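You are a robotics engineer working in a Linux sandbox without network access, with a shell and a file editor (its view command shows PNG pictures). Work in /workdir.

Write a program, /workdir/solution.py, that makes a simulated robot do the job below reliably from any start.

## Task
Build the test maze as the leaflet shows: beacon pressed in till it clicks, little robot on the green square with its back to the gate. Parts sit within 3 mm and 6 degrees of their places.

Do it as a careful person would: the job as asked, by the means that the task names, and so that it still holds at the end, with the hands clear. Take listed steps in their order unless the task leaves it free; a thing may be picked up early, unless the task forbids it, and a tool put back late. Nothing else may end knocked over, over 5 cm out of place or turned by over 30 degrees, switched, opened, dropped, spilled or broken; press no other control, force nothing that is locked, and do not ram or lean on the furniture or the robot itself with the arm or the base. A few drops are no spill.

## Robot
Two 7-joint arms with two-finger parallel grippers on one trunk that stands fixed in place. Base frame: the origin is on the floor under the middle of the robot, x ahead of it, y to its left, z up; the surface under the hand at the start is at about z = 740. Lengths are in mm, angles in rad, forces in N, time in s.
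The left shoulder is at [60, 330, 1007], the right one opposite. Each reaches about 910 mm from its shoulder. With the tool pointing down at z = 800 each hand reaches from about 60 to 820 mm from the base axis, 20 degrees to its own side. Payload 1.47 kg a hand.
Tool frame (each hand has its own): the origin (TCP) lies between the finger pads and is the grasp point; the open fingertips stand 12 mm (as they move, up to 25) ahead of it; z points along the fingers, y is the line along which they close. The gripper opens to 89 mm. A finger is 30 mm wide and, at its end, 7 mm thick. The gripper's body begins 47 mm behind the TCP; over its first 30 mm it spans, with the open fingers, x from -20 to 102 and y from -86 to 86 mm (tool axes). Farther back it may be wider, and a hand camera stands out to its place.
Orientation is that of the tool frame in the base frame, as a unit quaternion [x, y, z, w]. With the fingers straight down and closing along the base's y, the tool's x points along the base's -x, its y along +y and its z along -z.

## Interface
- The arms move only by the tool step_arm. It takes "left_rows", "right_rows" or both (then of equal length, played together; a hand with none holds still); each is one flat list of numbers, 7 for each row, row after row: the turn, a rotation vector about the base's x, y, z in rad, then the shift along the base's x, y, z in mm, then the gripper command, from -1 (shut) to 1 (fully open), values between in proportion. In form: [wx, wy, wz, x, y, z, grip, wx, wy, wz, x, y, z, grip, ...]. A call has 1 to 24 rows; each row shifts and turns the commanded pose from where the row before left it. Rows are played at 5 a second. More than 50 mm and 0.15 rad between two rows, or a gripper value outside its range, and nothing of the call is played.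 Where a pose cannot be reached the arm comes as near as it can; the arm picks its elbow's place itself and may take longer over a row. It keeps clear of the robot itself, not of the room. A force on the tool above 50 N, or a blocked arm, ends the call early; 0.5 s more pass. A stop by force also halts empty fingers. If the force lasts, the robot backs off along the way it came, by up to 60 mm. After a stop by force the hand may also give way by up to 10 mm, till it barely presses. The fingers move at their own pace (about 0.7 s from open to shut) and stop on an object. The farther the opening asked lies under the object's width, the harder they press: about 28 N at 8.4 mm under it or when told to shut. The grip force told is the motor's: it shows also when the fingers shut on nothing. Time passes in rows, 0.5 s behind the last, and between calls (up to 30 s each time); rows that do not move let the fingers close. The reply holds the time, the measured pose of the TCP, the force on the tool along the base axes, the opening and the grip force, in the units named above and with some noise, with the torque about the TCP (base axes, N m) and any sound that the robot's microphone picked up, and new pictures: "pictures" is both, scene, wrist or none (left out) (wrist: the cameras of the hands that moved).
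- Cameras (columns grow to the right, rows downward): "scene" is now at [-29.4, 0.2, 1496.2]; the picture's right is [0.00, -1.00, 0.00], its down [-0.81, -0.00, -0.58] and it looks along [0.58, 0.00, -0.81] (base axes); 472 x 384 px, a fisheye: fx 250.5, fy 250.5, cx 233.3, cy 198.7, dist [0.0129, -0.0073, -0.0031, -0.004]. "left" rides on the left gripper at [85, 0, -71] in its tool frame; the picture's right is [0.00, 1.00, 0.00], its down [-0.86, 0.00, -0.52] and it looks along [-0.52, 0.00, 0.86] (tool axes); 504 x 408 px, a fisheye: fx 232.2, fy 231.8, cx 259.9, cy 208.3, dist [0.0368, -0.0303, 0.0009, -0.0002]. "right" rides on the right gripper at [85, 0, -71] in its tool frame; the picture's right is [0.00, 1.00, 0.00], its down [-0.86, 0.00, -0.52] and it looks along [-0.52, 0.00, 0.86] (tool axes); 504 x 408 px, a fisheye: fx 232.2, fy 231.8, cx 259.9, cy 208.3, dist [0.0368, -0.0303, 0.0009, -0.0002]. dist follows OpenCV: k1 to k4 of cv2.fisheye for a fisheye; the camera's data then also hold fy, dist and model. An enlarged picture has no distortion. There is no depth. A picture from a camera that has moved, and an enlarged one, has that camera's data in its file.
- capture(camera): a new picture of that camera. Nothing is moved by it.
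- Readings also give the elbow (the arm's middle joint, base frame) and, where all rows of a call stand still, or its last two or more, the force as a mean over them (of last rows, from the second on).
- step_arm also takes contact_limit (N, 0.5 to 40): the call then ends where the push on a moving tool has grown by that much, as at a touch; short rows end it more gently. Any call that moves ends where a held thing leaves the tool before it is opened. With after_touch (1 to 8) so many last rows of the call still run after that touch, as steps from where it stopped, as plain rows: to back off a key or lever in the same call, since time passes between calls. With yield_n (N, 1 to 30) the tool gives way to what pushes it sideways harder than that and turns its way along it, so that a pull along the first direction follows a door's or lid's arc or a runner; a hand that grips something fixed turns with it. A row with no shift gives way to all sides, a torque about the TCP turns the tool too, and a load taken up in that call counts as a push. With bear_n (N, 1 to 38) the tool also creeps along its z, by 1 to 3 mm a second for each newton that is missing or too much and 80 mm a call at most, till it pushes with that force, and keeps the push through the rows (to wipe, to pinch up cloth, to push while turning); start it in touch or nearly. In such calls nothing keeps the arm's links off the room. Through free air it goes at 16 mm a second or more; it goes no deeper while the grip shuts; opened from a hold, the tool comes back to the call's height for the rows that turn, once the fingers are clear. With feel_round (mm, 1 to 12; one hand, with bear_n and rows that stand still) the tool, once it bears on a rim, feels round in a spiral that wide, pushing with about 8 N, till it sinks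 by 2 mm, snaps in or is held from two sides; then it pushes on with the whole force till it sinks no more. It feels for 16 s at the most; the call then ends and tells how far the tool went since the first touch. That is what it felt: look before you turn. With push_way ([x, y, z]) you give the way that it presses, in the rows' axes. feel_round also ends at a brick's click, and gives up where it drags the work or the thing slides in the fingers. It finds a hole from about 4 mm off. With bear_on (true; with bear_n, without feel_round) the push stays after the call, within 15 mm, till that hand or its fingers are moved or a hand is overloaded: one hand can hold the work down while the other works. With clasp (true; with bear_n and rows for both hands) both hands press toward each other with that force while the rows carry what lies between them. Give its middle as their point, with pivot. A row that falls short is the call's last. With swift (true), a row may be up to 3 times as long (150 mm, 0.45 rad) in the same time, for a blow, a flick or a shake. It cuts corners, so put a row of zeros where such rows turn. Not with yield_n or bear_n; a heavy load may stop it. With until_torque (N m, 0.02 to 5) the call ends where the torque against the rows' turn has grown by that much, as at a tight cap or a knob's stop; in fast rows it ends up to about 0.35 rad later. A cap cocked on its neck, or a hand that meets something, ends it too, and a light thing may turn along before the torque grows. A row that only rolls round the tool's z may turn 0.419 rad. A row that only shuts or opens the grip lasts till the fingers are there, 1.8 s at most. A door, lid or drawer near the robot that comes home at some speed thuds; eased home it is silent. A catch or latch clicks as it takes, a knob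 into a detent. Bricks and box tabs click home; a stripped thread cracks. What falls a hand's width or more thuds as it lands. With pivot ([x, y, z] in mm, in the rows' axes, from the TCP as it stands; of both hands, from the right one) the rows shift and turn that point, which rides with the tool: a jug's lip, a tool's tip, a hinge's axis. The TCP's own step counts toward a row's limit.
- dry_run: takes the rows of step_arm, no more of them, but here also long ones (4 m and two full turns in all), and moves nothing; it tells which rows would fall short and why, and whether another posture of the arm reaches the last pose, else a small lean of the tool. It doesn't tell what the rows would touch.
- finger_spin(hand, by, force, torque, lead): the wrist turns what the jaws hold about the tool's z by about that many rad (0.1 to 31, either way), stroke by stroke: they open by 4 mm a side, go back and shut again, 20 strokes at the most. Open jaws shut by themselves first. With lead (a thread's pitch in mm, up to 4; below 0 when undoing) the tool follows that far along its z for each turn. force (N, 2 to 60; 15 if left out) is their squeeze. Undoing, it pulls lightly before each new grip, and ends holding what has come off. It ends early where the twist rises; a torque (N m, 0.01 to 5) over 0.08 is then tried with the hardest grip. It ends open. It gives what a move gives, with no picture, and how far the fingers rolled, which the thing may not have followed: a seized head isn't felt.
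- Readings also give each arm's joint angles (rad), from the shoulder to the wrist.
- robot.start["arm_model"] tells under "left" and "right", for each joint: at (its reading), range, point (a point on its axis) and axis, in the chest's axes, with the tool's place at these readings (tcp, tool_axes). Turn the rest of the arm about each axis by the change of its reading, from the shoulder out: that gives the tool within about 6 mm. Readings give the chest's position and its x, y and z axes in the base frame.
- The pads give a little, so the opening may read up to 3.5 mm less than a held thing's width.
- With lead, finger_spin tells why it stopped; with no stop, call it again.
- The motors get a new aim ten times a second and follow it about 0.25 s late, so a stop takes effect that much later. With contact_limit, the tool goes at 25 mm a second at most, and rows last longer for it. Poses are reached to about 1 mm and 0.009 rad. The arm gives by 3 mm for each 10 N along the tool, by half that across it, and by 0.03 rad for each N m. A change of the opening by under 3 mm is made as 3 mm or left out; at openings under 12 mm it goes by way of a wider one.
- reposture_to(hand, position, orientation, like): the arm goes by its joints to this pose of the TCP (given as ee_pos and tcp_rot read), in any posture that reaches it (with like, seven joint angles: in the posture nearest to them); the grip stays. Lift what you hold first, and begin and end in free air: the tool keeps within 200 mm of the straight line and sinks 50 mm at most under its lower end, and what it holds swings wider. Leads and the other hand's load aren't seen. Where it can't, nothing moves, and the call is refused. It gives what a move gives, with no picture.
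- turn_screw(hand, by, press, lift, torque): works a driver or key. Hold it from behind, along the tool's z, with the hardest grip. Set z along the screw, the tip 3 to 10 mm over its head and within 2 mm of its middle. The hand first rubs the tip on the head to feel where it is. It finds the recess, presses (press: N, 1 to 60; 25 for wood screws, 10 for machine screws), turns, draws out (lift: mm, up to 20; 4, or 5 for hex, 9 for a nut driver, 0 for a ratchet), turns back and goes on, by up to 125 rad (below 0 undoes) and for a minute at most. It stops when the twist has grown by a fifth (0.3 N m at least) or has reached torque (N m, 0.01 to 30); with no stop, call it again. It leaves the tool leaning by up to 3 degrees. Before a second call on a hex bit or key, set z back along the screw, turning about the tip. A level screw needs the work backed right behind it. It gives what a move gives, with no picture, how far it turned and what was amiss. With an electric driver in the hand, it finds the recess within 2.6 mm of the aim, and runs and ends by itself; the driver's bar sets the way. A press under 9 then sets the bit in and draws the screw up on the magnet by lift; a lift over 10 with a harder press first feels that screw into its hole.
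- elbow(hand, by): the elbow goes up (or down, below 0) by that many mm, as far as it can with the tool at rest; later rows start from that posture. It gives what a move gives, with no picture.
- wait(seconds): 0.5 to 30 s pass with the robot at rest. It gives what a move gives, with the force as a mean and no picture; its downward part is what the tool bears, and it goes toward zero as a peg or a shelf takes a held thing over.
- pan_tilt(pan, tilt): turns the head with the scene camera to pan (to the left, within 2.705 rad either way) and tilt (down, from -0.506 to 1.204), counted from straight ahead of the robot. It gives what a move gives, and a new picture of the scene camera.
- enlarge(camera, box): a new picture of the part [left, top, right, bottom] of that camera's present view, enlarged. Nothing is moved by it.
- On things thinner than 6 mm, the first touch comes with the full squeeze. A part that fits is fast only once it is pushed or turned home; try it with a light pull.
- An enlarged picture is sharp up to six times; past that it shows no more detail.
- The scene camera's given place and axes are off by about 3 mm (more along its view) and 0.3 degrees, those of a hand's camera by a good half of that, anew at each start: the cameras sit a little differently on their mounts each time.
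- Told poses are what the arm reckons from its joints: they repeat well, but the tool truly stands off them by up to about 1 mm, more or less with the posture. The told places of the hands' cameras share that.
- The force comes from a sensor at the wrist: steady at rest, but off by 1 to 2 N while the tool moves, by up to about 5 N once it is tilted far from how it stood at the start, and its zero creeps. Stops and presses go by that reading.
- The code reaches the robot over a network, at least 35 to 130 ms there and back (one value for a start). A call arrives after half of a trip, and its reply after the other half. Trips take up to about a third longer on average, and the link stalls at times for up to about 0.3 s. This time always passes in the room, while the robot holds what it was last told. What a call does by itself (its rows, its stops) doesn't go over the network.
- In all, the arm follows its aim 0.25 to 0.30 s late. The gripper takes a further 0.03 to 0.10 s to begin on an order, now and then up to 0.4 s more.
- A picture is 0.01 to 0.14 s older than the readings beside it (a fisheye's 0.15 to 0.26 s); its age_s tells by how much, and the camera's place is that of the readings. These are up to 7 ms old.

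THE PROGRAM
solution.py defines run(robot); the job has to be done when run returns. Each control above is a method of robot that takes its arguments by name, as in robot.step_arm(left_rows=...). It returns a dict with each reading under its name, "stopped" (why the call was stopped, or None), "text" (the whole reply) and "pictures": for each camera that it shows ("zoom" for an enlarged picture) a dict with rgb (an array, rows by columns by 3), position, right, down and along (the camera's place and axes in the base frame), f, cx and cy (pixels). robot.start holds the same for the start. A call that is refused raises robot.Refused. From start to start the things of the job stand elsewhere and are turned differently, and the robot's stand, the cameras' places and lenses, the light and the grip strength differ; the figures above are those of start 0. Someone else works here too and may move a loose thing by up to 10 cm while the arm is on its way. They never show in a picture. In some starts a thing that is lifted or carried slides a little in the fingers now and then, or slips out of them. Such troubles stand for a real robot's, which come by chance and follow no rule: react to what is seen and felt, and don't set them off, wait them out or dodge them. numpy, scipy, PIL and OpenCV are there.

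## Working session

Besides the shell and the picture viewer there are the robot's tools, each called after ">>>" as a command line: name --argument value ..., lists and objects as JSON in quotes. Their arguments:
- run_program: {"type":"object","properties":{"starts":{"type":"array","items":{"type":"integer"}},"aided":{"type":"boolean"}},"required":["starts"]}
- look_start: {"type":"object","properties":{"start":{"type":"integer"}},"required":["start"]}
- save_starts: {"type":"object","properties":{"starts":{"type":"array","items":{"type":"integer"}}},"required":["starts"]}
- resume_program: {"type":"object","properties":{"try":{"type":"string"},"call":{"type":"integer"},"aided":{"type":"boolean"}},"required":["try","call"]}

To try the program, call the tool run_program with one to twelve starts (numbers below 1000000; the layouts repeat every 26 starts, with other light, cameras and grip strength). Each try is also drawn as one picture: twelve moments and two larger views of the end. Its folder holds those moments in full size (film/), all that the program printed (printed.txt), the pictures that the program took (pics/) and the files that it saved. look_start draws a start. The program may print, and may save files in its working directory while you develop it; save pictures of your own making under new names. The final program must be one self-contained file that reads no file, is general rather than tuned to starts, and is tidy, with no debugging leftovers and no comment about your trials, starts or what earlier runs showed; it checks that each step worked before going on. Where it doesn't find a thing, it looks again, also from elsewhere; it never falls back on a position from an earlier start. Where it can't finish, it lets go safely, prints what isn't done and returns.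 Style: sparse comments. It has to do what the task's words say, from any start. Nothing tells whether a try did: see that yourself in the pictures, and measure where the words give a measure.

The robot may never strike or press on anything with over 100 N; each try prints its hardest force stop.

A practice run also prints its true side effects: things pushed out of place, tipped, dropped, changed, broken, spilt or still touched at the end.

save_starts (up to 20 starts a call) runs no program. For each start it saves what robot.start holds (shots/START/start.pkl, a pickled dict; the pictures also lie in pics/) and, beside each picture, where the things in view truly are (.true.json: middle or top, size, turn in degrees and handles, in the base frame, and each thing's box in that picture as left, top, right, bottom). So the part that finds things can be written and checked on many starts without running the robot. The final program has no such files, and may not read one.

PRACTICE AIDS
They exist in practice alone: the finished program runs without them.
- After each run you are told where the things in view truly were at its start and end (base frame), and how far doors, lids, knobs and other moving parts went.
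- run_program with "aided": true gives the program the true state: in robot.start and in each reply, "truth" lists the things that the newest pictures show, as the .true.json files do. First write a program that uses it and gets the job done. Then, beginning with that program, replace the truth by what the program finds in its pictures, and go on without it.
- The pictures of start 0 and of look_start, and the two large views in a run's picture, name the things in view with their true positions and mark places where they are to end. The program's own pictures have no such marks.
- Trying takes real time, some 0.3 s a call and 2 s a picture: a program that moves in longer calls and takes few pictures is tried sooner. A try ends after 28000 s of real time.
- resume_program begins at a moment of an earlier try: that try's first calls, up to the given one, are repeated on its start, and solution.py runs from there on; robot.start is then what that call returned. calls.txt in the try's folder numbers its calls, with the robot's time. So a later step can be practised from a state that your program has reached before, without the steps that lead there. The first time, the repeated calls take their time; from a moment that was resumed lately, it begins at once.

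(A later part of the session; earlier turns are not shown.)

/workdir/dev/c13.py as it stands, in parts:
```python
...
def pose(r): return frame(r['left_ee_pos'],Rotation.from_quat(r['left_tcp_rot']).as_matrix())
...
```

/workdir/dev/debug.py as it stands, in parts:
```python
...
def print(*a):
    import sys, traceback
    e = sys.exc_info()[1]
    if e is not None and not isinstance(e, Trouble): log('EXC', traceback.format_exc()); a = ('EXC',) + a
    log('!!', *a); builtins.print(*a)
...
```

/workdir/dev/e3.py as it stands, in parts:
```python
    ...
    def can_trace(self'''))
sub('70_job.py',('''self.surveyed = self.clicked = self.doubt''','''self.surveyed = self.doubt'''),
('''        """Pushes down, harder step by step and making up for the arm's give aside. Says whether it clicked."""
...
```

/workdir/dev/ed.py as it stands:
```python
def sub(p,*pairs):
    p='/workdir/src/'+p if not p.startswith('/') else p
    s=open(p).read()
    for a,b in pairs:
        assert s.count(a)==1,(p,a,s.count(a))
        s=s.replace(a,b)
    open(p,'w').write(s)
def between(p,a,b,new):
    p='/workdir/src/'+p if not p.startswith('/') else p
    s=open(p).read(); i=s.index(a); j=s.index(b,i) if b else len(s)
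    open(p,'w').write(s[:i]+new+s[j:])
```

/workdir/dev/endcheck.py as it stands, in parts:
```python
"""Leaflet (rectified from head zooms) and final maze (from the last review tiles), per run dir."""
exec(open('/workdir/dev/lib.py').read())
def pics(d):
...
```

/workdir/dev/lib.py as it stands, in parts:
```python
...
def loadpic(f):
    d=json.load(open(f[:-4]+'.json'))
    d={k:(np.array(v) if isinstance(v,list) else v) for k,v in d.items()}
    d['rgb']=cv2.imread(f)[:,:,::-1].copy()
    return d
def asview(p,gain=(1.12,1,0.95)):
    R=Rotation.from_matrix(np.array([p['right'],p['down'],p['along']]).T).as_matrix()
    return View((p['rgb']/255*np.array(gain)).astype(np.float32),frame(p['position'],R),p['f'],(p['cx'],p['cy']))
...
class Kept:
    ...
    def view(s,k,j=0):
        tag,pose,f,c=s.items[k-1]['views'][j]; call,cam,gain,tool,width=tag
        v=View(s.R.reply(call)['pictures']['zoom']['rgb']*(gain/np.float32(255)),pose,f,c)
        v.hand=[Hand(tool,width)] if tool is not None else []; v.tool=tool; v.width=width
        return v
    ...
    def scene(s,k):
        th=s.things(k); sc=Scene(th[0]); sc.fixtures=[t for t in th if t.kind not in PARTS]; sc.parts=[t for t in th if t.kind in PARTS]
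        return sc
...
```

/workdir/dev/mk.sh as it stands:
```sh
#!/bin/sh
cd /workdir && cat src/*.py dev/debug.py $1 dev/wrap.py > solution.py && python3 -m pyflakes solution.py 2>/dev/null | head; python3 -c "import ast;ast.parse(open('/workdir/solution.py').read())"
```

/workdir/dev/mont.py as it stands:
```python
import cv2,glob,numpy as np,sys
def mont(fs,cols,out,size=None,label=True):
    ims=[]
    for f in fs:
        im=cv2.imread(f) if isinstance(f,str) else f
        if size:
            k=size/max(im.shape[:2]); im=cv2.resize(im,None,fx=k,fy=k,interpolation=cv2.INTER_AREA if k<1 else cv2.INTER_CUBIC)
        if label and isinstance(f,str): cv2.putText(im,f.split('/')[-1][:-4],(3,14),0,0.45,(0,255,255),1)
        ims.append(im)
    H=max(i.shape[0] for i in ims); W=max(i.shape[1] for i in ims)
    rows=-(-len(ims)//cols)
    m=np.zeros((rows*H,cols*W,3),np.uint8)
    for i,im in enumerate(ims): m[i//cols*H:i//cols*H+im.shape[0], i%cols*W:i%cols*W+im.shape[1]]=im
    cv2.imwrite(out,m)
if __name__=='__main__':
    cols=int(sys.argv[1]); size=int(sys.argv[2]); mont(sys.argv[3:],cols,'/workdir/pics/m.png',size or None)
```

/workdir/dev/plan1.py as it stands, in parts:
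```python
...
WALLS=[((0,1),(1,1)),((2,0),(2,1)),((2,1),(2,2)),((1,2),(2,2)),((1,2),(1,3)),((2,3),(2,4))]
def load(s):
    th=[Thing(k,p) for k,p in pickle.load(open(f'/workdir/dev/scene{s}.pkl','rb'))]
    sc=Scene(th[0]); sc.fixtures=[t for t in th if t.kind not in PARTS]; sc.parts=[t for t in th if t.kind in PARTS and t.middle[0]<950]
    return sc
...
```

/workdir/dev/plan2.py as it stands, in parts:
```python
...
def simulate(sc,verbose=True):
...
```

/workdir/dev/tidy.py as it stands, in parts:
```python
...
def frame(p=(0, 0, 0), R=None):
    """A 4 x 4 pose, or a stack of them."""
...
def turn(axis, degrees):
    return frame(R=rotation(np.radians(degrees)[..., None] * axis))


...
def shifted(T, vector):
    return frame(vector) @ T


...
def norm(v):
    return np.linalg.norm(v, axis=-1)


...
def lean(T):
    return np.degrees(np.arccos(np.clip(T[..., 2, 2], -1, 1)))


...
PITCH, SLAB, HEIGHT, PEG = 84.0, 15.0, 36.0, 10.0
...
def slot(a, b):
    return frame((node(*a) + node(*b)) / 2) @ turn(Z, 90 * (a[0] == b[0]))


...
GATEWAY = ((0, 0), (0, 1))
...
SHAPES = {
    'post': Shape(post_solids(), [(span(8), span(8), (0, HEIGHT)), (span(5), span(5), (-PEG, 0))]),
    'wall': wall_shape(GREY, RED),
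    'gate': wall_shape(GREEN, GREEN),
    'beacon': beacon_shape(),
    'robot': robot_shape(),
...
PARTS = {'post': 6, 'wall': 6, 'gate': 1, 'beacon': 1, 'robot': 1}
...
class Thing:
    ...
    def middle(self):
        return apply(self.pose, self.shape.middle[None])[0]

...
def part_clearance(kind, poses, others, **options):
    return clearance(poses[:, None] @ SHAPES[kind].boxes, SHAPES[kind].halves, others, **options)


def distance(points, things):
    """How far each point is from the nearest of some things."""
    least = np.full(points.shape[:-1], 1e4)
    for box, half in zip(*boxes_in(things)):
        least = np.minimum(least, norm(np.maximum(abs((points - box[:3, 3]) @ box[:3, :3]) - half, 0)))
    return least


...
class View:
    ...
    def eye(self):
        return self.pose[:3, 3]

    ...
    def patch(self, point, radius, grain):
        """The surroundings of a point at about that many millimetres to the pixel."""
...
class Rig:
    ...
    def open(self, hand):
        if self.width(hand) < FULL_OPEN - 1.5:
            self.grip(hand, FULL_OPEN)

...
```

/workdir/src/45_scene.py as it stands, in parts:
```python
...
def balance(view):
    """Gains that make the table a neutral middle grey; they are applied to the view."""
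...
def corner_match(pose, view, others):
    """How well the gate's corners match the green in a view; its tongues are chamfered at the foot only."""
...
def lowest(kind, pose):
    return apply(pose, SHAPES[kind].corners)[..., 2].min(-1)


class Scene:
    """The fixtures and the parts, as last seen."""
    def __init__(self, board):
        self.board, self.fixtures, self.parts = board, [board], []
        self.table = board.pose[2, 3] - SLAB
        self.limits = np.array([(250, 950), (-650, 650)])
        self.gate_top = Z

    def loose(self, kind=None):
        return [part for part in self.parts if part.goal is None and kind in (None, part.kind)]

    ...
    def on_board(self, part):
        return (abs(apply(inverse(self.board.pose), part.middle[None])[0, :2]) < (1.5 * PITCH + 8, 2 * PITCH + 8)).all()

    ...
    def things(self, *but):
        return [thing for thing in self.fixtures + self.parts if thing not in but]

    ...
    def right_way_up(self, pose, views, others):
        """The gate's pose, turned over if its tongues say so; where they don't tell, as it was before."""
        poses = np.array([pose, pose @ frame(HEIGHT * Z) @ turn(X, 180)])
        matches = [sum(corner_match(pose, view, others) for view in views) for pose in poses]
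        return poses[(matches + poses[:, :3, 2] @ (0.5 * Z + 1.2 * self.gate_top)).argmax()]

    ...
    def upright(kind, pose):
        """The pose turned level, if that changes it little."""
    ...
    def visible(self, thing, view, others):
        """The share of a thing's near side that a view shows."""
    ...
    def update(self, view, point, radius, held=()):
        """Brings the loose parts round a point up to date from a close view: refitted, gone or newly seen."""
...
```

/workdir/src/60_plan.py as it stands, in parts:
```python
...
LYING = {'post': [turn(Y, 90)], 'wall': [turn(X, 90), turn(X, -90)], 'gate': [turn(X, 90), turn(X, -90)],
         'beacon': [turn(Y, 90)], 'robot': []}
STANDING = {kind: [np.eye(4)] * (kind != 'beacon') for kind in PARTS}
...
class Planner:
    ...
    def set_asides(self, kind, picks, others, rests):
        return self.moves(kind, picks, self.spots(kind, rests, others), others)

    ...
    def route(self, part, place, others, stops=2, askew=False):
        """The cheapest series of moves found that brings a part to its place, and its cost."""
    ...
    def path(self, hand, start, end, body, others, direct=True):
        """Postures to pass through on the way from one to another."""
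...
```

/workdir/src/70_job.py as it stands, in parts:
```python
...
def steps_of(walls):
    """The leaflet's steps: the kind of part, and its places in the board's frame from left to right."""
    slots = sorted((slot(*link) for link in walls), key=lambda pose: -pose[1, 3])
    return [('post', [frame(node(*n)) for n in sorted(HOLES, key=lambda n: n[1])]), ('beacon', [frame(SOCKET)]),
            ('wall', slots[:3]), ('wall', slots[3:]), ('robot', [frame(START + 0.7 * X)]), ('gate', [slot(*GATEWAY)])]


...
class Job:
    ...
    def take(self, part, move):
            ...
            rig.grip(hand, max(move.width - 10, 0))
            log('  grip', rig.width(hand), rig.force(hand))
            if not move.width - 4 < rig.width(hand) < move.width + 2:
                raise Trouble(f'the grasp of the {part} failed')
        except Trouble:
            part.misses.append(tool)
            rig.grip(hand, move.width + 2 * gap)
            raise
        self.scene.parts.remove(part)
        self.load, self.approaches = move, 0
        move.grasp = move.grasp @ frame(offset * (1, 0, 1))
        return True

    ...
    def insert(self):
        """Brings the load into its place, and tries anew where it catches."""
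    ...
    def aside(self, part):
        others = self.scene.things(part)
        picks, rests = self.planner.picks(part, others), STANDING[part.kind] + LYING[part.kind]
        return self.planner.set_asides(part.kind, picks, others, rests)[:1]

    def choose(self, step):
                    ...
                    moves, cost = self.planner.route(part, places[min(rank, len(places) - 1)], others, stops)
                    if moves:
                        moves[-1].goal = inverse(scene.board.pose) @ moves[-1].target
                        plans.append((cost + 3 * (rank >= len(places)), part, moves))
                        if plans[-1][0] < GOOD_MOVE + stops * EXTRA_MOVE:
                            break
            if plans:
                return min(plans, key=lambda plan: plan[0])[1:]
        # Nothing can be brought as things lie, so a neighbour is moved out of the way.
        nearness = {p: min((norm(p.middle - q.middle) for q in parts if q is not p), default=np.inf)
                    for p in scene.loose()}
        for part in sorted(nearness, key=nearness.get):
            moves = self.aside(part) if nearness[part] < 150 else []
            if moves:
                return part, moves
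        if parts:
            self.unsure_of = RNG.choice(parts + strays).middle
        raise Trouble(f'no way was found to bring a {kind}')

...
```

View /workdir/pics/m.png

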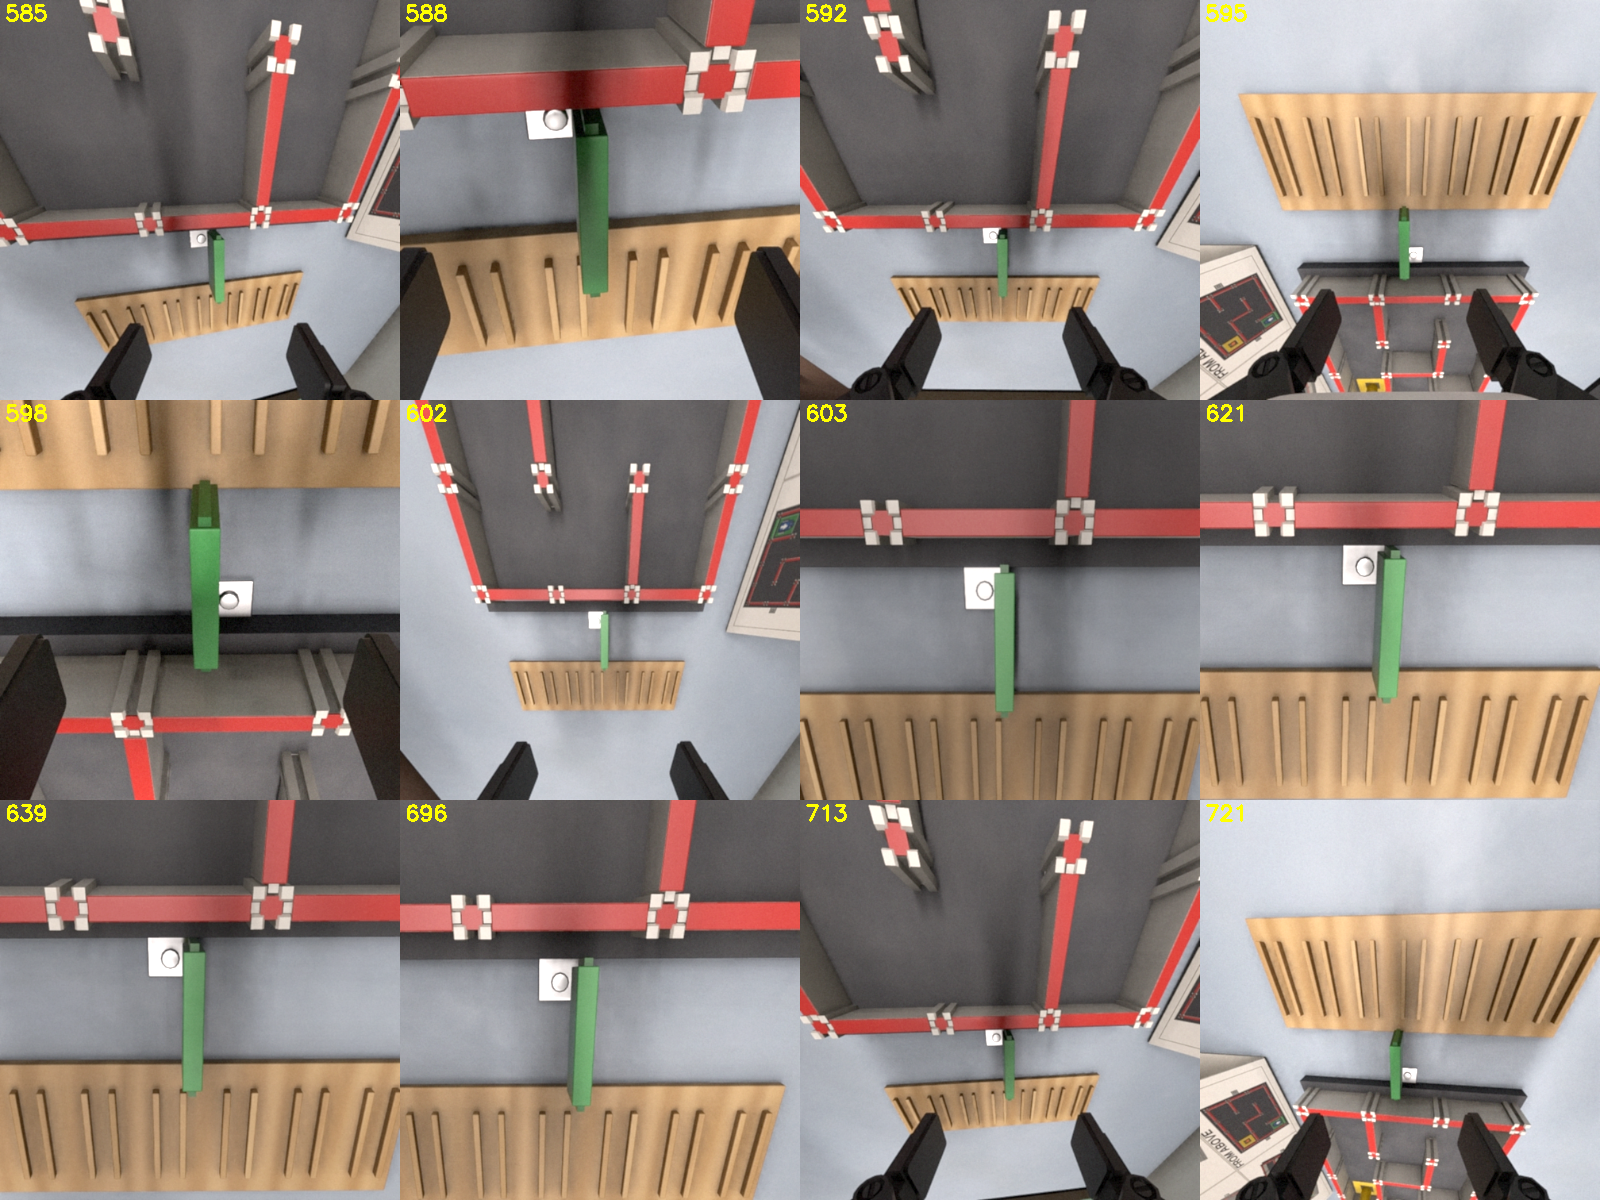

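```bash
cd /workdir && sed -n 1,58p src/45_scene.py; sed -n 131,406p src/45_scene.py
```

```text
# ---------------------------------------------------------------- what stands on the table

WALL_RESTS = [np.eye(4), turn(X, 90), turn(X, 180), turn(Y, 90)]
RESTS = {'post': [np.eye(4), turn(Y, 90), turn(Y, 180)], 'wall': WALL_RESTS, 'gate': WALL_RESTS[:2] + WALL_RESTS[3:],
         'beacon': [np.eye(4), turn(Y, 90)],
         'robot': [np.eye(4), turn(X, 109), turn(X, -109), turn(Y, -95), turn(Y, 110.5)]}
SHOWN_BY = {GREY: ('post', 'wall'), RED: ('post', 'wall'), GREEN: ('gate',), YELLOW: ('beacon',), ORANGE: ('beacon',),
            BLUE: ('robot',)}
TABLE_GREY = 0.46


def balance(view):
    """Gains that make the table a neutral middle grey; they are applied to the view."""
    pixels = np.log(view.image[(view.valid > 0.5) & (view.known.max(2) == 0)][::20] + 0.01)
    tints = pixels - pixels[:, 1:2]
    tint = np.median(tints, 0)
    for spread in (0.1, 0.06, 0.04):
        table = norm(tints - tint) <= max(spread, norm(tints - tint).min())
        tint = np.median(tints[table], 0)
    gains = (TABLE_GREY * np.exp(-tint - np.median(pixels[table, 1]))).astype(np.float32)
    view.image *= gains
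    return gains


def locate(kind, views, poses, spread, others=()):
    """The best of these poses of a large thing, refined; None if it doesn't fit."""
    shape, places = SHAPES[kind], apply(poses, SHAPES[kind].middle[None])[:, 0]
    matcher = Matcher(views, places.mean(0), shape.radius + norm(np.ptp(places, axis=0)) / 2, 3.5)
    starts = distinct(matcher.choose(shape, 200, poses[len(poses) // 2]).best(poses)[:100], 5, 4)
    middle = apply(starts[0], shape.middle[None])[0]
    matcher = Matcher(views, middle, shape.radius + 30, 1.5).choose(shape, 400, starts[0], others)
    pose = matcher.best(np.array([matcher.climb(shape, start, (4, 4, 0, 0, 0, 2), 6) for start in starts]))[0]
    pose, _ = refine(shape, pose, views, others, pose, spread, reach=2.5)
    score, most = matcher.rate(pose[None])
    return Thing(kind, pose) if score[0] > 0.35 * most[0] else None


def corner_match(pose, view, others):
    """How well the gate's corners match the green in a view; its tongues are chamfered at the foot only."""
    def greenness(uv):
        red, green, blue = cv2.split(sample(view.image, uv))
        return (green - (red + blue) / 2) / (green + 0.02)

    tongues = np.median(greenness(view.project(apply(pose, combinations((-35.3, 35.3), [0], range(10, 27, 4))))[None]))
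    window, total = 0.4 * np.dstack(np.mgrid[-16:17, -16:17]), 0.0
    for corner in apply(pose, combinations((-35, 35), [0], (3, 33))):
        grain = view.grain(corner)
        uv = view.project(corner) + window / grain
        rays = view.rays(uv).reshape(-1, 3) * grain * view.focal
        near, far = view.eye + 0.98 * rays, apply(inverse(pose), view.eye + 2 * rays)
        seen = view.shows(near, 2) & ~blocked(near, view.eye, box_planes(*boxes_in(others + view.hand)), 0.5)
        green = (ramp(greenness(uv) / max(tongues, 0.06), 0.25, 0.75) - 0.5) * seen.reshape(uv.shape[:2])
        gate = blocked(far, apply(inverse(pose), view.eye[None])[0], SHAPES['gate'].planes, 0).reshape(green.shape)
        matches = cv2.matchTemplate(np.float32(green), np.float32(2 * gate[3:-3, 3:-3] - 1), cv2.TM_CCORR)
        total += matches.max() * 0.16 * min(1, 0.4 / grain) ** 2
    return total


    def gap_under(self, kind, pose):
        """How far a part is above the table, the board or a holder; a peg may be in a hole of the last two."""
        corners = apply(pose, SHAPES[kind].corners)
        support = self.support(corners)
        gap = (corners[:, 2] - support).min()
        holed = kind in ('post', 'beacon') and lean(pose) < 10 and support.min() > self.table + PEG
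        return gap + PEG * (holed and gap < -PEG / 2)

    def guesses(self, kind, colour, view, uv, count, rests):
        """Poses of a part that put a spot of this colour on a pixel: in these rests, or else lying anyhow."""
        shape = SHAPES[kind]
        raised = RNG.choice([0, 6, SLAB], count, p=[0.4, 0.2, 0.4]).astype(float)
        if rests:
            odds = np.where(np.arange(len(rests)) < 2, 4, 1)
            poses = turn(Z, RNG.uniform(0, 360, count)) @ RNG.choice(rests, count, p=odds / odds.sum())
        else:
            poses = frame(R=Rotation.from_quat(RNG.standard_normal((count, 4))).as_matrix())
            raised += RNG.uniform(-HEIGHT, HEIGHT, count).clip(0) * (raised == SLAB)
        spots = shape.spots[shape.spots[:, 7] == colour]
        spots = spots[RNG.choice(len(spots), count, p=spots[:, 6] / spots[:, 6].sum())]
        offsets, normals = ((poses[:, :3, :3] @ spots[:, k:k + 3, None])[..., 0] for k in (0, 3))
        ray, heights = view.rays(uv), offsets[:, 2] - lowest(kind, poses)
        poses[:, :3, 3] = view.eye + ray * ((self.table + raised + heights - view.eye[2]) / ray[2])[:, None] - offsets
        under = self.support(apply(poses, shape.middle[None])[:, 0]) - self.table
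        return poses[(normals @ ray < 0.2) & np.where(under > 0, raised >= under - 2, raised <= (0 if rests else 6))]

    def improved(self, kind, guesses, matcher, count, spread):
        """The best few different guesses, each improved, with their scores."""
        shape, trials = SHAPES[kind], []
        poses = matcher.choose(shape, 110).best(guesses)[:400]
        poses = poses[part_clearance(kind, poses, self.things()) > -7]
        while len(poses) and len(trials) < count:
            pose = matcher.climb(shape, poses[0], spread, 5, 120)
            trials.append((matcher.rate(pose[None])[0][0], kind, pose))
            moves = norm(apply(poses, shape.middle[None])[:, 0] - apply(poses[0], shape.middle[None]))
            alike = (poses[:, :3, :3] * poses[0, :3, :3]).sum(1)[:, 0 if kind == 'robot' else 2:].min(1)
            poses = poses[(moves > 8) | (alike < 0.8)]
        return trials

    def fit(self, kind, pose, views, spread, others):
        """A part fitted from a rough pose, with its score and the share of the most that it could score."""
        shape, part = SHAPES[kind], Thing(kind, pose)
        radius = shape.radius + 3 * spread[0]
        matcher = Matcher(views, part.middle, radius, 0.9)
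        patches = [patch for patch in (view.patch(part.middle, radius, 0.2) for view in views) if patch]
        if not matcher.layers:
            return part
        eye = max(patches, key=lambda patch: self.visible(part, patch, others) / patch.grain(part.middle)).eye

        def best_from(starts, play):
            fits = []
            for start in starts:
                fitted, share = refine(shape, start, patches, others, start, play)
                score, most = matcher.choose(shape, 250, fitted, others).rate(fitted[None])
                fits.append(((score[0] / most[0] + share) / 2, score[0], fitted))
            return max(fits, key=lambda fit: fit[0])

        climbed = matcher.choose(shape, 120, pose, others).climb(shape, pose, spread, 6, 200)
        best = best_from((pose, climbed), (2, 2, 2, 3, 3, 5))
        level = self.grounded(kind, self.upright(kind, best[2]), eye)
        if level is not None:
            climbed = matcher.choose(shape, 120, level, others).climb(shape, level, (1.5, 1.5, 0, 0, 0, 3), 4, 120)
            resting = best_from((level, climbed), (2, 2, 0.4, 0.1, 0.1, 5))
            propped = part_clearance(kind, shifted(resting[2], 5 * Z)[None], others)[0] < 1.5
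            if resting[0] > best[0] - (0.04 if propped else 0.2):
                best = resting
        part.quality, part.score, pose = best
        grounded = self.grounded(kind, pose, eye)
        part.pose = pose if grounded is None or abs(grounded - pose)[2, 3] < 1 else grounded
        if part_clearance(kind, part.pose[None], others)[0] > 3:
            afloat, tipping = self.gap_under(kind, part.pose) > 3, level is None and kind != 'robot'
            part.quality *= 0.5 if afloat else 0.7 if tipping else 1.0
        if kind == 'beacon':
            part.pose = min(twins(kind, part.pose), key=lambda twin: twin[2, 0])
        if kind == 'gate':
            part.pose = self.right_way_up(part.pose, patches, others)
        return part

    def right_way_up(self, pose, views, others):
        """The gate's pose, turned over if its tongues say so; where they don't tell, as it was before."""
        poses = np.array([pose, pose @ frame(HEIGHT * Z) @ turn(X, 180)])
        matches = [sum(corner_match(pose, view, others) for view in views) for pose in poses]
        return poses[(matches + poses[:, :3, 2] @ (0.5 * Z + 1.2 * self.gate_top)).argmax()]

    @staticmethod
    def upright(kind, pose):
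        """The pose turned level, if that changes it little."""
        ups = {'beacon': [Z, unit(pose[2, :3] * (1, 1, 0))], 'robot': [rest[2, :3] for rest in RESTS['robot']]}
        ups = ups.get(kind, [Z, -Z, X, -X, Y, -Y])
        up = pose[:3, :3] @ max(ups, key=lambda u: pose[2, :3] @ u)
        if up[2] < np.cos(np.radians(25)):
            return None
        return nudged(pose, np.r_[0, 0, 0, unit(np.cross(up, Z)) * np.arccos(min(up[2], 1))],
                      apply(pose, SHAPES[kind].middle[None])[0])

    def grounded(self, kind, pose, eye):
        """The pose moved along the line of sight until it touches the ground, if the eye could mistake the two."""
        if pose is None:
            return None
        sight = eye - apply(pose, SHAPES[kind].middle[None])[0]
        shift = -self.gap_under(kind, pose) * sight / max(sight[2], 1)
        return shifted(pose, shift) if norm(shift) < 1.5 + 0.035 * norm(sight) else None

    def explain(self, colour, view, uv, views):
        """The part that best accounts for a colour at a pixel, if any does."""
        matcher, parts = Matcher(views, view.on_level(uv, self.table + 25), 95, 1.6), []

        def consider(kind, pose):
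            part = self.fit(kind, pose, views, (1.5, 1.5, 2, 4, 4, 4), self.things())
            if part.quality > (0.5 if colour == GREY else 0.28) and part.score > 120 and self.plausible(part):
                parts.append(part)

        def search(kinds, count, few, rests):
            spread, trials = (3, 3, 2, 4, 4, 8) if rests else (3, 3, 3, 10, 10, 10), []
            for kind in kinds:
                guesses = self.guesses(kind, colour, view, uv, count, rests and RESTS[kind][rests])
                trials += self.improved(kind, guesses, matcher, few, spread)
            trials.sort(key=lambda trial: -trial[0])
            for score, kind, pose in trials[:few]:
                if score > max(50, 0.7 * trials[0][0]):
                    consider(kind, pose)
            return trials[0][0] if trials else 0

        def best():
            return max(parts, key=lambda part: part.score * part.quality ** 2, default=None)

        def wanting():
            return not parts or best().quality < 0.65

        # The little robot hides much of itself, so each of its rests gets its own search.
        if colour == BLUE:
            promise = max(search(['robot'], 5000, 2, slice(i, i + 1)) for i in range(len(RESTS['robot'])))
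        else:
            promise = search(SHOWN_BY[colour], 8000, 3, slice(None))
            if parts and wanting():
                search([best().kind], 12000, 4, slice(None))
        if promise > 120 and wanting():
            search([kind for kind in SHOWN_BY[colour] if kind in self.lacking()], 30000, 5, None)
        if parts and colour == BLUE:
            for pose in turned_robot(best().pose, np.array([90, 180, 270])):
                consider('robot', pose)
        return best()

    def plausible(self, part):
        """Whether a part is over the table and isn't inside something else."""
        place = part.middle[:2]
        body = (part.pose @ part.shape.boxes[:1])[None]
        return (((self.limits[:, 0] < place) & (place < self.limits[:, 1])).all()
                and lowest(part.kind, part.pose) > self.table - 5
                and clearance(body, part.shape.halves[0], self.things(part))[0] > -5)

    def discover(self, views, held=(), within=None):
        """Adds parts for the colours that no known thing accounts for."""
        for view in views:
            view.known[:] = 0
            view.mark(self.things() + view.hand + list(held), 2.5)
        found, tried = [], []
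        for colours, least in (((BLUE, YELLOW, GREEN, ORANGE), 0.45), ((RED,), 0.6), ((RED,), 0.22), ((GREY,), 0.6)):
            for view in views:
                for colour, uv in self.peaks(view, colours, least):
                    point = view.on_level(uv, self.table + 25)
                    known = view.known[int(uv[1]), int(uv[0]), colour]
                    again = any(norm(point - p) < 14 and c == colour and v is view for c, v, p in tried)
                    if known or again or (within and not within(point)):
                        continue
                    tried.append((colour, view, point))
                    part = self.explain(colour, view, uv, views)
                    if part:
                        self.parts.append(part)
                        found.append(part)
                        for other in views:
                            other.mark([part], 2.5)
        return found

    def visible(self, thing, view, others):
        """The share of a thing's near side that a view shows."""
        shape, eye = thing.shape, apply(inverse(thing.pose), view.eye[None])[0]
        spots = shape.spots[::max(1, len(shape.spots) // 300)]
        points = spots[((eye - spots[:, :3]) * spots[:, 3:6]).sum(1) > 0, :3]
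        if not view.shows(apply(thing.pose, points)).any():
            return 0.0
        return in_sight(shape, thing.pose, points[~blocked(points, eye, shape.planes, -0.02)], view, others).mean()

    def follow_fixtures(self, view, held):
        """Puts the fixtures where a close view has them."""
        for thing in self.fixtures:
            shape, others = thing.shape, self.things(thing) + list(held)
            if thing.kind != 'leaflet' and self.visible(thing, view, others) > 0.12:
                matcher = Matcher([view], thing.middle, shape.radius, 1.0).choose(shape, 300, thing.pose, others)
                pose = matcher.climb(shape, thing.pose, (2, 2, 0, 0, 0, 0), 4, 100)
                pose, share = refine(shape, pose, [view], others, thing.pose, (1, 1, 0.01, 0.01, 0.01, 0.1))
                if share > 0.5:
                    thing.pose = pose
        self.move_board(self.board.pose)

    def follow_board(self, views, held=(), search=2.5):
        """Where some views from one place have the board; None if it doesn't show well."""
        board, shape, others = self.board, self.board.shape, self.parts + list(held)
        matcher = Matcher(views, board.middle, shape.radius, 1.0).choose(shape, 400, board.pose, others)
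        steps = np.linspace(-2 * search, 2 * search, 13)
        pose = matcher.best(shifted(board.pose, combinations(steps, steps, [0])))[0]
        pose = matcher.climb(shape, pose, (search / 3, search / 3, search, 0, 0, 0.2), 5, 120,
                             sight_axes(board.middle - views[0].eye, Y))
        fits = [refine(shape, start, views, others, start, (3, 3, 3, 0.3, 0.3, 0.4)) for start in (board.pose, pose)]
        pose, share = max(fits, key=lambda fit: fit[1])
        log('  board', (pose - board.pose)[:3, 3], np.degrees(difference(pose, board.pose)[1]), '%.2f %.2f' % (fits[0][1], fits[1][1]))
        return pose if share > 0.45 else None

    def seated(self, part, goal, views):
        """Whether some views show a part in its place, and not raised or back to front."""
        place, others, shape = self.board.pose @ goal, self.things(part), part.shape
        matcher = Matcher(views, apply(place, shape.middle[None])[0], shape.radius + 45, 0.5)
        # Only the little robot is free to slide; it stands level, and its edges show less well.
        free = part.kind == 'robot'
        play, slack, least = ((2, 2, 0.05, 0.05, 0.05, 2), 1.4, 0.3) if free else ((1, 1, 1, 1.5, 1.5, 2), 2.5, 0.45)
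        spread = np.multiply(play, (0.7, 0.7, 2, 0.67, 0.67, 0.5))
        pose = matcher.choose(shape, 250, place, others, tint=0.2).climb(shape, place, spread)
        fits = [refine(shape, start, views, others, place, play, reach=1.0) for start in (place, pose)]
        pose, share = fits[int(fits[1][1] > fits[0][1] + 0.05)]
        off, turned = misfit(part.kind, pose, place)
        raised = shifted(pose, np.r_[0, 4:41][:, None] * Z)
        rating, *rivals = np.divide(*matcher.choose(shape, 250, pose, others).rate(raised))
        if free:
            back = turned_robot(pose, 180)
            rivals += list(np.divide(*matcher.choose(shape, 250, back, others).rate(back[None])))
        log(' placed', part.kind, (pose - place)[:3, 3], '%.1f %.1f' % (off, turned), '%.2f %.2f' % (fits[0][1], fits[1][1]), 'all %.2f rival %.2f' % (rating, max(rivals)))
        return share > least and off < slack and turned < 4.5 and rating > max(0.45, *rivals)

    def update(self, view, point, radius, held=()):
        """Brings the loose parts round a point up to date from a close view: refitted, gone or newly seen."""
        def within(place):
            return norm((place - point)[:2]) < radius + 25 and unit(view.eye - place)[2] > 0.3

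        self.follow_fixtures(view, held)
        for gate in self.loose('gate'):
            self.gate_top = gate.pose[:3, 2]
        seen, doubtful = [], []
        for part in self.loose():
            others = self.things(part) + list(held)
            share = self.visible(part, view, others)
            if share > 0.35 and within(part.middle):
                view.known[:] = 0
                view.mark(others + view.hand, 1.0)
                again = self.fit(part.kind, part.pose, [view], (2.5, 2.5, 1, 2, 2, 4), others)
                if again.quality > 0.3:
                    part.pose, part.quality = again.pose, again.quality
                    seen.append(part)
                if again.quality < 0.65:
                    doubtful.append((part, again.quality > 0.4 or share < 0.6))
        self.parts = [part for part in self.parts if part not in dict(doubtful)]
        found = self.discover([view], held, within)
        for part, credible in doubtful:
            heirs = [new for new in found if norm(new.middle - part.middle) < 20]
            for heir in heirs:
                heir.misses = part.misses
                if part in seen and heir.kind == part.kind and heir.quality < part.quality:
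                    heir.pose, heir.quality = part.pose, part.quality
            if credible and not heirs:
                self.parts.append(part)

    def peaks(self, view, colours, least):
        """Pixels in the middle of unexplained patches of these colours, the strongest first."""
        centre = view.on_level(view.size / 2, self.table)
        coarse = view.patch(centre, 3000, 1.3)
        evidence, found = np.maximum(coarse.evidence(), 0), []
        grain = coarse.grain(centre)
        for colour in colours:
            strength = blur(evidence[..., colour], 3.2 / grain) * (evidence[..., colour] > 0.5)
            for v, u in np.argwhere((strength > least) & (strength >= grown(strength, int(10 / grain)))):
                uv = (np.array([u, v]) - coarse.centre) * view.focal / coarse.focal + view.centre
                x, y, _ = view.on_level(uv, self.table + 15)
                if self.limits[0, 0] < x < self.limits[0, 1] and self.limits[1, 0] < y < self.limits[1, 1]:
                    found.append((strength[v, u], colour, np.clip(uv, 0, view.size - 1)))
        return [peak[1:] for peak in sorted(found, key=lambda peak: -peak[0])]
```

```bash
cd /workdir && export OMP_NUM_THREADS=1 && cat > dev/z4.py <<'E'
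exec(open('/workdir/dev/plan1.py').read().split("if __name__")[0])
def log(*a): pass
d='runs/051_start17'
calls=[l.split() for l in open(d+'/calls.txt') if l[0].isdigit()]
enl=[int(c[0]) for c in calls if c[3]=='enlarge']
F=sorted(glob.glob(d+'/pics/*_zoom.png'),key=lambda f:int(os.path.basename(f).split('_')[0]))
m=dict(zip(enl,F))
sc=load(17); gate=sc.loose('gate')[0]; sc.parts=[gate]
for kind,goals in steps_of(WALLS)[:-1]:
    for g in goals:
        t=Thing(kind,sc.board.pose@g); t.goal=g; sc.parts.append(t)
pl=Planner(arms,sc,parked)
v=asview(loadpic(m[595]),(1,1,1)); gain=balance(v); print(gain)
for c in (585,588,592,595,598,602,603,621,639,696,713,721):
    v=asview(loadpic(m[c]),gain); v.hand=[]
    sc.update(v,np.array([627,-223,764.]),120 if c in (585,592,595,602,713,721) else 70)
    for p in sc.loose():
        mv,cost=pl.route(p,sc.board.pose@slot(*GATEWAY),sc.things(p))
        print(c,p,'lean %.0f q %.2f'%(lean(p.pose),p.quality),[(x.hand,x.width,round(x.cost,1)) for x in mv],flush=True)
E
timeout 550 python3 dev/z4.py
```

```text
[0.85 0.83 0.79]
585 gate at [629, -223, 765] lean 11 q 0.70 [('right', np.int64(10), np.float64(5.0))]
588 gate at [629, -224, 764] lean 8 q 0.68 [('right', np.int64(10), np.float64(4.9))]
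592 gate at [626, -223, 763] lean 5 q 0.76 [('right', np.int64(10), np.float64(4.9))]
595 gate at [631, -221, 767] lean 0 q 0.74 [('right', np.int64(10), np.float64(4.9))]
595 wall at [610, -293, 762] lean 90 q 0.50 [('right', np.int64(74), np.float64(6.6)), ('left', np.int64(10), np.float64(5.2))]
598 gate at [630, -223, 768] lean 179 q 0.72 []
598 wall at [610, -293, 762] lean 90 q 0.50 [('right', np.int64(74), np.float64(6.9)), ('right', np.int64(10), np.float64(5.2))]
602 gate at [626, -220, 772] lean 178 q 0.76 []
602 wall at [605, -285, 763] lean 90 q 0.42 [('right', np.int64(74), np.float64(5.6)), ('left', np.int64(10), np.float64(5.3))]
603 gate at [626, -223, 763] lean 176 q 0.74 []
603 wall at [603, -284, 762] lean 89 q 0.54 [('right', np.int64(74), np.float64(4.7)), ('right', np.int64(10), np.float64(5.6))]
621 gate at [629, -224, 763] lean 169 q 0.84 []
639 gate at [628, -224, 763] lean 169 q 0.71 []
696 gate at [629, -224, 762] lean 169 q 0.79 []
713 gate at [627, -224, 763] lean 170 q 0.67 []
721 gate at [631, -220, 762] lean 173 q 0.73 []
```

```bash
cd /workdir && export OMP_NUM_THREADS=1 && cat > dev/z5.py <<'E'
"""Evidence for 'right way up' over all kept views of a standing, untouched gate."""
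exec(open('/workdir/dev/lib.py').read())
def log(*a): pass
vals=[]
orig=Scene.right_way_up
def spy(self,pose,views,others):
    poses=np.array([pose,pose@frame(HEIGHT*Z)@turn(X,180)])
    if abs(pose[2,2])>0.9:
        m=[sum(corner_match(p,v,others) for v in views) for p in poses]
        vals.append(round(float((m[0]-m[1])*np.sign(pose[2,2])),1))
    return orig(self,pose,views,others)
Scene.right_way_up=spy
for d in sorted(glob.glob('/workdir/runs/05[03]_*'))+sorted(glob.glob('/workdir/runs/041_*')):
    K=Kept(d); vals.clear(); first=None
    for k,it in enumerate(K.items,1):
        if it['name']!='inspect': continue
        sc=K.scene(k); g=sc.loose('gate')
        if not g: continue
        g=g[0]; first=g.middle if first is None else first
        if abs(g.pose[2,2])<0.9 or norm(g.middle-first)>15: continue
        v=K.view(k)
        if sc.visible(g,v,sc.things(g))>0.35: sc.right_way_up(g.pose,[v.patch(g.middle,60,0.2)],sc.things(g))
    print(os.path.basename(d),vals,flush=True)
E
sed -n 80,100p dev/lib.py; grep -n "def keep" -A22 dev/debug.py | head -40; timeout 500 python3 dev/z5.py
python3 - <<'E'
import json,glob
seen={}
for f in glob.glob('/workdir/shots/*/pics/*.true.json'):
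    d=json.load(open(f)); d=d if isinstance(d,list) else d.get('things',d)
    for t in d:
        if t['name']=='green gate': seen[int(f.split('/')[3])%26]=t['tilt']
print(sorted(seen.items()))
E
```

```text
        v=View(s.R.reply(call)['pictures']['zoom']['rgb']*(gain/np.float32(255)),pose,f,c)
        v.hand=[Hand(tool,width)] if tool is not None else []; v.tool=tool; v.width=width
        return v
    def things(s,k,key='world'):
        out=[]
        for kind,pose,goal in s.items[k-1][key] or []:
            t=Thing(kind,pose); t.goal=goal; t.quality=.7; out.append(t)
        return out
    def scene(s,k):
        th=s.things(k); sc=Scene(th[0]); sc.fixtures=[t for t in th if t.kind not in PARTS]; sc.parts=[t for t in th if t.kind in PARTS]
        return sc
def bgr(v,g=0.8): return np.clip(v.image**g*255,0,255).astype(np.uint8)[:,:,::-1].copy()
def log(*a): pass
def keep(*a,**k): pass
def replay_survey(d):
    """The five survey mosaics of a run, with the job."""
    global keep
    got=[]
    def keep(name,views,*a,**k): got.append(views)
    job=Job(Replay('/workdir/runs/'+d)); job.survey(job.find_board()); return job,got[0]
21:def keep(name, views, scene=None, extra=(), before=(), world=None, draw=True, **more):
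22-    things = (scene.things() if scene else []) + list(extra)
23-    flat = lambda ts: [(t.kind, t.pose, t.goal) for t in ts]
24-    KEPT.append(dict(name=name, views=[(getattr(v, 'tag', None), v.pose, v.focal, v.centre) for v in views], extra=flat(extra), before=flat(before),
25-                     world=flat((world or scene).things()) if (world or scene) else None, call=CALLS[0], **more))
26-    if not draw: return
27-    for j, view in enumerate(views):
28-        im = np.clip(view.image ** 0.7 * 255, 0, 255).astype(np.uint8)[:, :, ::-1].copy()
29-        for t in things:
30-            e = t.shape.edges[outline(t.shape.edges, apply(inverse(t.pose), view.eye[None]))[0]]
31-            e = e[in_sight(t.shape, t.pose, e[:, :3], view, [o for o in things if o is not t])]
32-            for u, v in view.project(apply(t.pose, e[:, :3])):
33-                cv2.circle(im, (int(round(u * 8)), int(round(v * 8))), 6, (0, 255, 0), -1, cv2.LINE_AA, 3)
34-        cv2.imwrite('k%03d_%s%s.jpg' % (len(KEPT), name, j or ''), im)
35-    log('   [k%03d %s c%d]' % (len(KEPT), name, CALLS[0]))
050_start182 [-0.1, 5.0, 1.4, 1.9, 0.9, 7.3]
050_start183 []
050_start184 [4.1, 0.0, 0.0, 0.7, 7.2]
050_start185 [0.0, -0.1, 1.0, -0.2, 0.2, 0.6, 1.1, 5.9]
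050_start187 [2.3, 0.8, -0.2]
050_start188 [1.9, 0.9, 0.9, 0.4, 1.9, 8.7]
050_start189 [0.6, 2.3, 2.2, 0.0, -0.1, 4.5]
050_start190 [1.6, 1.1, 0.9, 0.9, 4.7, 0.2, 1.3, 1.4, 0.0, 0.1, 0.1, 1.4, 6.3]
050_start192 [0.1, 0.9, 1.7, 0.1, 2.1, 1.3, 5.6]
050_start39 [0.0, 1.0, 1.3, -0.1, 0.5, 7.0]
050_start40 [-0.0, 4.5, 3.6, 0.3, 0.2, 0.5, -0.0, 1.6, 2.7, 6.9, 1.6, 8.8]
050_start41 [2.7, 1.2, 1.5, 10.2]
053_start17 [1.3, 0.7, 1.3, -0.7, -0.8, -0.2, 0.5, 4.8, 0.4, 3.9]
053_start19 [0.3, 1.7, 9.7]
053_start23 []
053_start45 [0.7, 0.6, 7.8]
041_start141 []
041_start160 [1.1, -0.1, 1.0, 0.1, -1.0, 0.8]
041_start186 [0.2, 0.8, 0.8, 0.1, -1.0, 0.5]
041_start191 [-0.2, 0.6, 9.1, 3.0, 0.2, 0.7, 7.3]
041_start193 []
041_start217 [1.7, 1.7, 9.9, 2.5, 0.4, 0.7, 6.4]
[(0, 0), (1, 90), (2, 0), (3, 0), (4, 0), (5, 9), (6, 0), (7, 2), (8, 0), (9, 0), (10, 0), (11, 90), (12, 0)]
```

>>> save_starts --starts '[13,14,15,16,17,18,19,20,21,22,23,24,25]'

```text
shots/13: start.pkl, pics/000_scene.true.json, pics/000_right.true.json, pics/000_left.true.json
shots/14: start.pkl, pics/000_scene.true.json, pics/000_right.true.json, pics/000_left.true.json
shots/15: start.pkl, pics/000_scene.true.json, pics/000_right.true.json, pics/000_left.true.json
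shots/16: start.pkl, pics/000_scene.true.json, pics/000_right.true.json, pics/000_left.true.json
shots/17: start.pkl, pics/000_scene.true.json, pics/000_right.true.json, pics/000_left.true.json
shots/18: start.pkl, pics/000_scene.true.json, pics/000_right.true.json, pics/000_left.true.json
shots/19: start.pkl, pics/000_scene.true.json, pics/000_right.true.json, pics/000_left.true.json
shots/20: start.pkl, pics/000_scene.true.json, pics/000_right.true.json, pics/000_left.true.json
shots/21: start.pkl, pics/000_scene.true.json, pics/000_right.true.json, pics/000_left.true.json
shots/22: start.pkl, pics/000_scene.true.json, pics/000_right.true.json, pics/000_left.true.json
shots/23: start.pkl, pics/000_scene.true.json, pics/000_right.true.json, pics/000_left.true.json
shots/24: start.pkl, pics/000_scene.true.json, pics/000_right.true.json, pics/000_left.true.json
shots/25: start.pkl, pics/000_scene.true.json, pics/000_right.true.json, pics/000_left.true.json
```

```bash
cd /workdir && python3 - <<'E'
import json,glob
seen={}
for f in glob.glob('/workdir/shots/*/pics/*.true.json'):
    d=json.load(open(f)); d=d if isinstance(d,list) else d.get('things',d)
    for t in d:
        if t['name']=='green gate': seen[int(f.split('/')[3])%26]=t['tilt']
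        if t['name']=='green gate' and '/17/' in f: g=t
print(sorted(seen.items())); print(g)
E
python3 - <<'E'
import sys; sys.path.insert(0,'/workdir/dev')
from ed import sub
sub('45_scene.py',
("        self.gate_top = Z\n","        self.gate_top, self.handled = Z, set()\n"),
("""        return poses[(matches + poses[:, :3, 2] @ (0.5 * Z + 1.2 * self.gate_top)).argmax()]
""","""        expected = 1.2 * self.gate_top + (0.5 if 'gate' in self.handled else 3.5) * Z
        return poses[(matches + poses[:, :3, 2] @ expected).argmax()]
"""))
sub('70_job.py',
("""        self.scene.parts.remove(part)
        self.load, self.approaches""","""        self.scene.parts.remove(part)
        self.scene.handled.add(part.kind)
        self.load, self.approaches"""),
("""        others = self.scene.things(part)
        picks, rests = self.planner.picks(part, others), STANDING[part.kind] + LYING[part.kind]
        return self.planner.set_asides(part.kind, picks, others, rests)[:1]
""","""        \"\"\"A move into the open: to one of the part's usual rests if it can be, else level as it is.\"\"\"
        kind, others = part.kind, self.scene.things(part)
        picks, level = self.planner.picks(part, others), self.scene.upright(kind, part.pose)
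        moves = self.planner.set_asides(kind, picks, others, STANDING[kind] + LYING[kind])
        if not moves and level is not None:
            moves = self.planner.set_asides(kind, picks, others, [frame(R=level[:3, :3])])
        return moves[:1]
"""),
("""        # Nothing can be brought as things lie, so a neighbour is moved out of the way.
        nearness = {p: min((norm(p.middle - q.middle) for q in parts if q is not p), default=np.inf)
                    for p in scene.loose()}
        for part in sorted(nearness, key=nearness.get):
            moves = self.aside(part) if nearness[part] < 150 else []
            if moves:
""","""        # Nothing can be brought as things lie, so a neighbour or a hemmed-in part is moved into the open.
        nearness = {p: min((norm(p.middle - q.middle) for q in parts if q is not p), default=np.inf)
                    for p in scene.loose()}
        neighbours = [p for p in sorted(nearness, key=nearness.get) if nearness[p] < 150]
        for part in neighbours + [p for p in parts if distance(p.middle[None], scene.things(p))[0] < 45]:
            moves = self.aside(part)
            if moves:
"""))
E
cd /workdir; export OMP_NUM_THREADS=1; cat > dev/z6.py <<'E'
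exec(open('/workdir/dev/plan2.py').read().split("if __name__")[0])
sc=load(17); gate=sc.loose('gate')[0]; sc.parts=[gate]
for kind,goals in steps_of(WALLS)[:-1]:
    for g in goals:
        t=Thing(kind,sc.board.pose@g); t.goal=g; sc.parts.append(t)
gate.pose=gate.pose@frame(HEIGHT*Z)@turn(X,180)
simulate(sc)
E
timeout 280 python3 dev/z6.py; timeout 280 python3 dev/z4.py | grep gate
```

```text
[(0, 0), (1, 90), (2, 0), (3, 0), (4, 0), (5, 9), (6, 0), (7, 2), (8, 0), (9, 0), (10, 0), (11, 90), (12, 0), (13, 0), (14, 0), (15, 0), (16, 0), (17, 4), (18, 0), (19, 0), (20, 0), (21, 0), (22, 0), (23, 90), (24, 10), (25, 0)]
{'name': 'green gate', 'centre': [627.0, -223.0, 764.0], 'size': [74.0, 10.0, 36.0], 'yaw': -90.0, 'tilt': 4, 'foot_top_z': [743.0, 784.0], 'box': [85, 219, 110, 233]}
585 gate at [629, -223, 765] lean 11 q 0.70 [('right', np.int64(10), np.float64(5.0))]
588 gate at [629, -224, 764] lean 8 q 0.68 [('right', np.int64(10), np.float64(4.9))]
592 gate at [626, -223, 763] lean 5 q 0.76 [('right', np.int64(10), np.float64(4.9))]
595 gate at [631, -221, 767] lean 0 q 0.74 [('right', np.int64(10), np.float64(4.9))]
598 gate at [630, -223, 768] lean 1 q 0.72 [('right', np.int64(10), np.float64(4.9))]
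602 gate at [626, -223, 762] lean 4 q 0.82 [('right', np.int64(10), np.float64(4.9))]
603 gate at [626, -223, 762] lean 5 q 0.81 [('right', np.int64(10), np.float64(4.9))]
621 gate at [629, -224, 763] lean 11 q 0.86 [('right', np.int64(10), np.float64(4.9))]
639 gate at [627, -224, 762] lean 9 q 0.80 [('right', np.int64(10), np.float64(4.9))]
696 gate at [629, -223, 762] lean 9 q 0.85 [('right', np.int64(10), np.float64(4.9))]
713 gate at [627, -232, 777] lean 42 q 0.64 [('right', np.int64(10), np.float64(5.2))]
721 gate at [632, -215, 755] lean 1 q 0.74 [('right', np.int64(10), np.float64(8.9))]Traceback (most recent call last):
  File "/workdir/dev/z6.py", line 1, in <module>
    exec(open('/workdir/dev/plan2.py').read().split("if __name__")[0])
    ~~~~^^^^^^^^^^^^^^^^^^^^^^^^^^^^^^^^^^^^^^^^^^^^^^^^^^^^^^^^^^^^^^
  File "<string>", line 1
    exec(open('/workdir/dev/plan1.py').read().split("
                                                    ^
SyntaxError: unterminated string literal (detected at line 1)
```

```bash
cd /workdir; export OMP_NUM_THREADS=1; sed -i '1s/.*/exec(open("\/workdir\/dev\/plan2.py").read().rsplit("if __name__",1)[0])/' dev/z6.py; timeout 500 python3 dev/z6.py
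```

```text
  gate at [628, -221, 763]   lean 175 t  2.6 r w10 s0 5>9 c0.4
  gate at [350, 150, 757]    lean 179 t  6.0 l w74 s0 60>-30 c5.1 | r w74 s0 -25>65 c6.5 | l w10 s0 15>15 c5.0
  gate at [375, 300, 744]    lean  89 t  4.2 r w74 s0 -25>65 c6.5 | r w10 s0 -10>-10 c5.1
  gate at [400, -425, 757]   lean   0 t  0.6 r w10 s0 -10>-10 c5.1
  moves 4
```

```bash
cd /workdir; export OMP_NUM_THREADS=1; cat > dev/mc.py <<'E'
"""Planner on shuffled layouts."""
exec(open("/workdir/dev/plan2.py").read().rsplit("if __name__",1)[0])
import io,contextlib
def shuffled(seed):
    rng=np.random.default_rng(seed); s=int(rng.choice(list(range(13))+[17,19,23])); sc=load(s)
    old=sc.parts; sc.parts=[]; bx,by,_=sc.board.pose[:3,3]
    for kind,n in PARTS.items():
        for i in range(n):
            side=-1 if kind in('wall','gate') else 1
            while True:
                r,a=330*np.sqrt(rng.random()),rng.uniform(0,2*np.pi)
                p=np.array([bx-10+r*np.cos(a),by+side*300+r*np.sin(a),750])
                rest=LYING[kind][0] if kind=='beacon' or (kind in('gate',) and rng.random()<0.15) else np.eye(4)
                pose=frame(p)@turn(Z,rng.uniform(0,360))@rest@frame(-SHAPES[kind].middle); pose=shifted(pose,(sc.table-lowest(kind,pose))*Z)
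                if 280<p[0]<912 and abs(p[1])<560 and part_clearance(kind,pose[None],sc.things(),sweep=80*Z)[0]>4 and not sc.on_board(Thing(kind,pose)): break
            sc.parts.append(Thing(kind,pose))
    return s,sc
if __name__=='__main__':
  for seed in range(int(sys.argv[1]),int(sys.argv[2])):
    s,sc=shuffled(seed); b=io.StringIO(); t=time.time()
    with contextlib.redirect_stdout(b): simulate(sc)
    L=b.getvalue().splitlines()
    print(seed,s,L[-1],'%.0f s'%(time.time()-t),[l for l in L if 'TROUBLE' in l],flush=True)
E
nohup python3 dev/mc.py 0 80 > dev/mc0.txt 2>&1 &
sh dev/mk.sh
```

```text
(no output)
```

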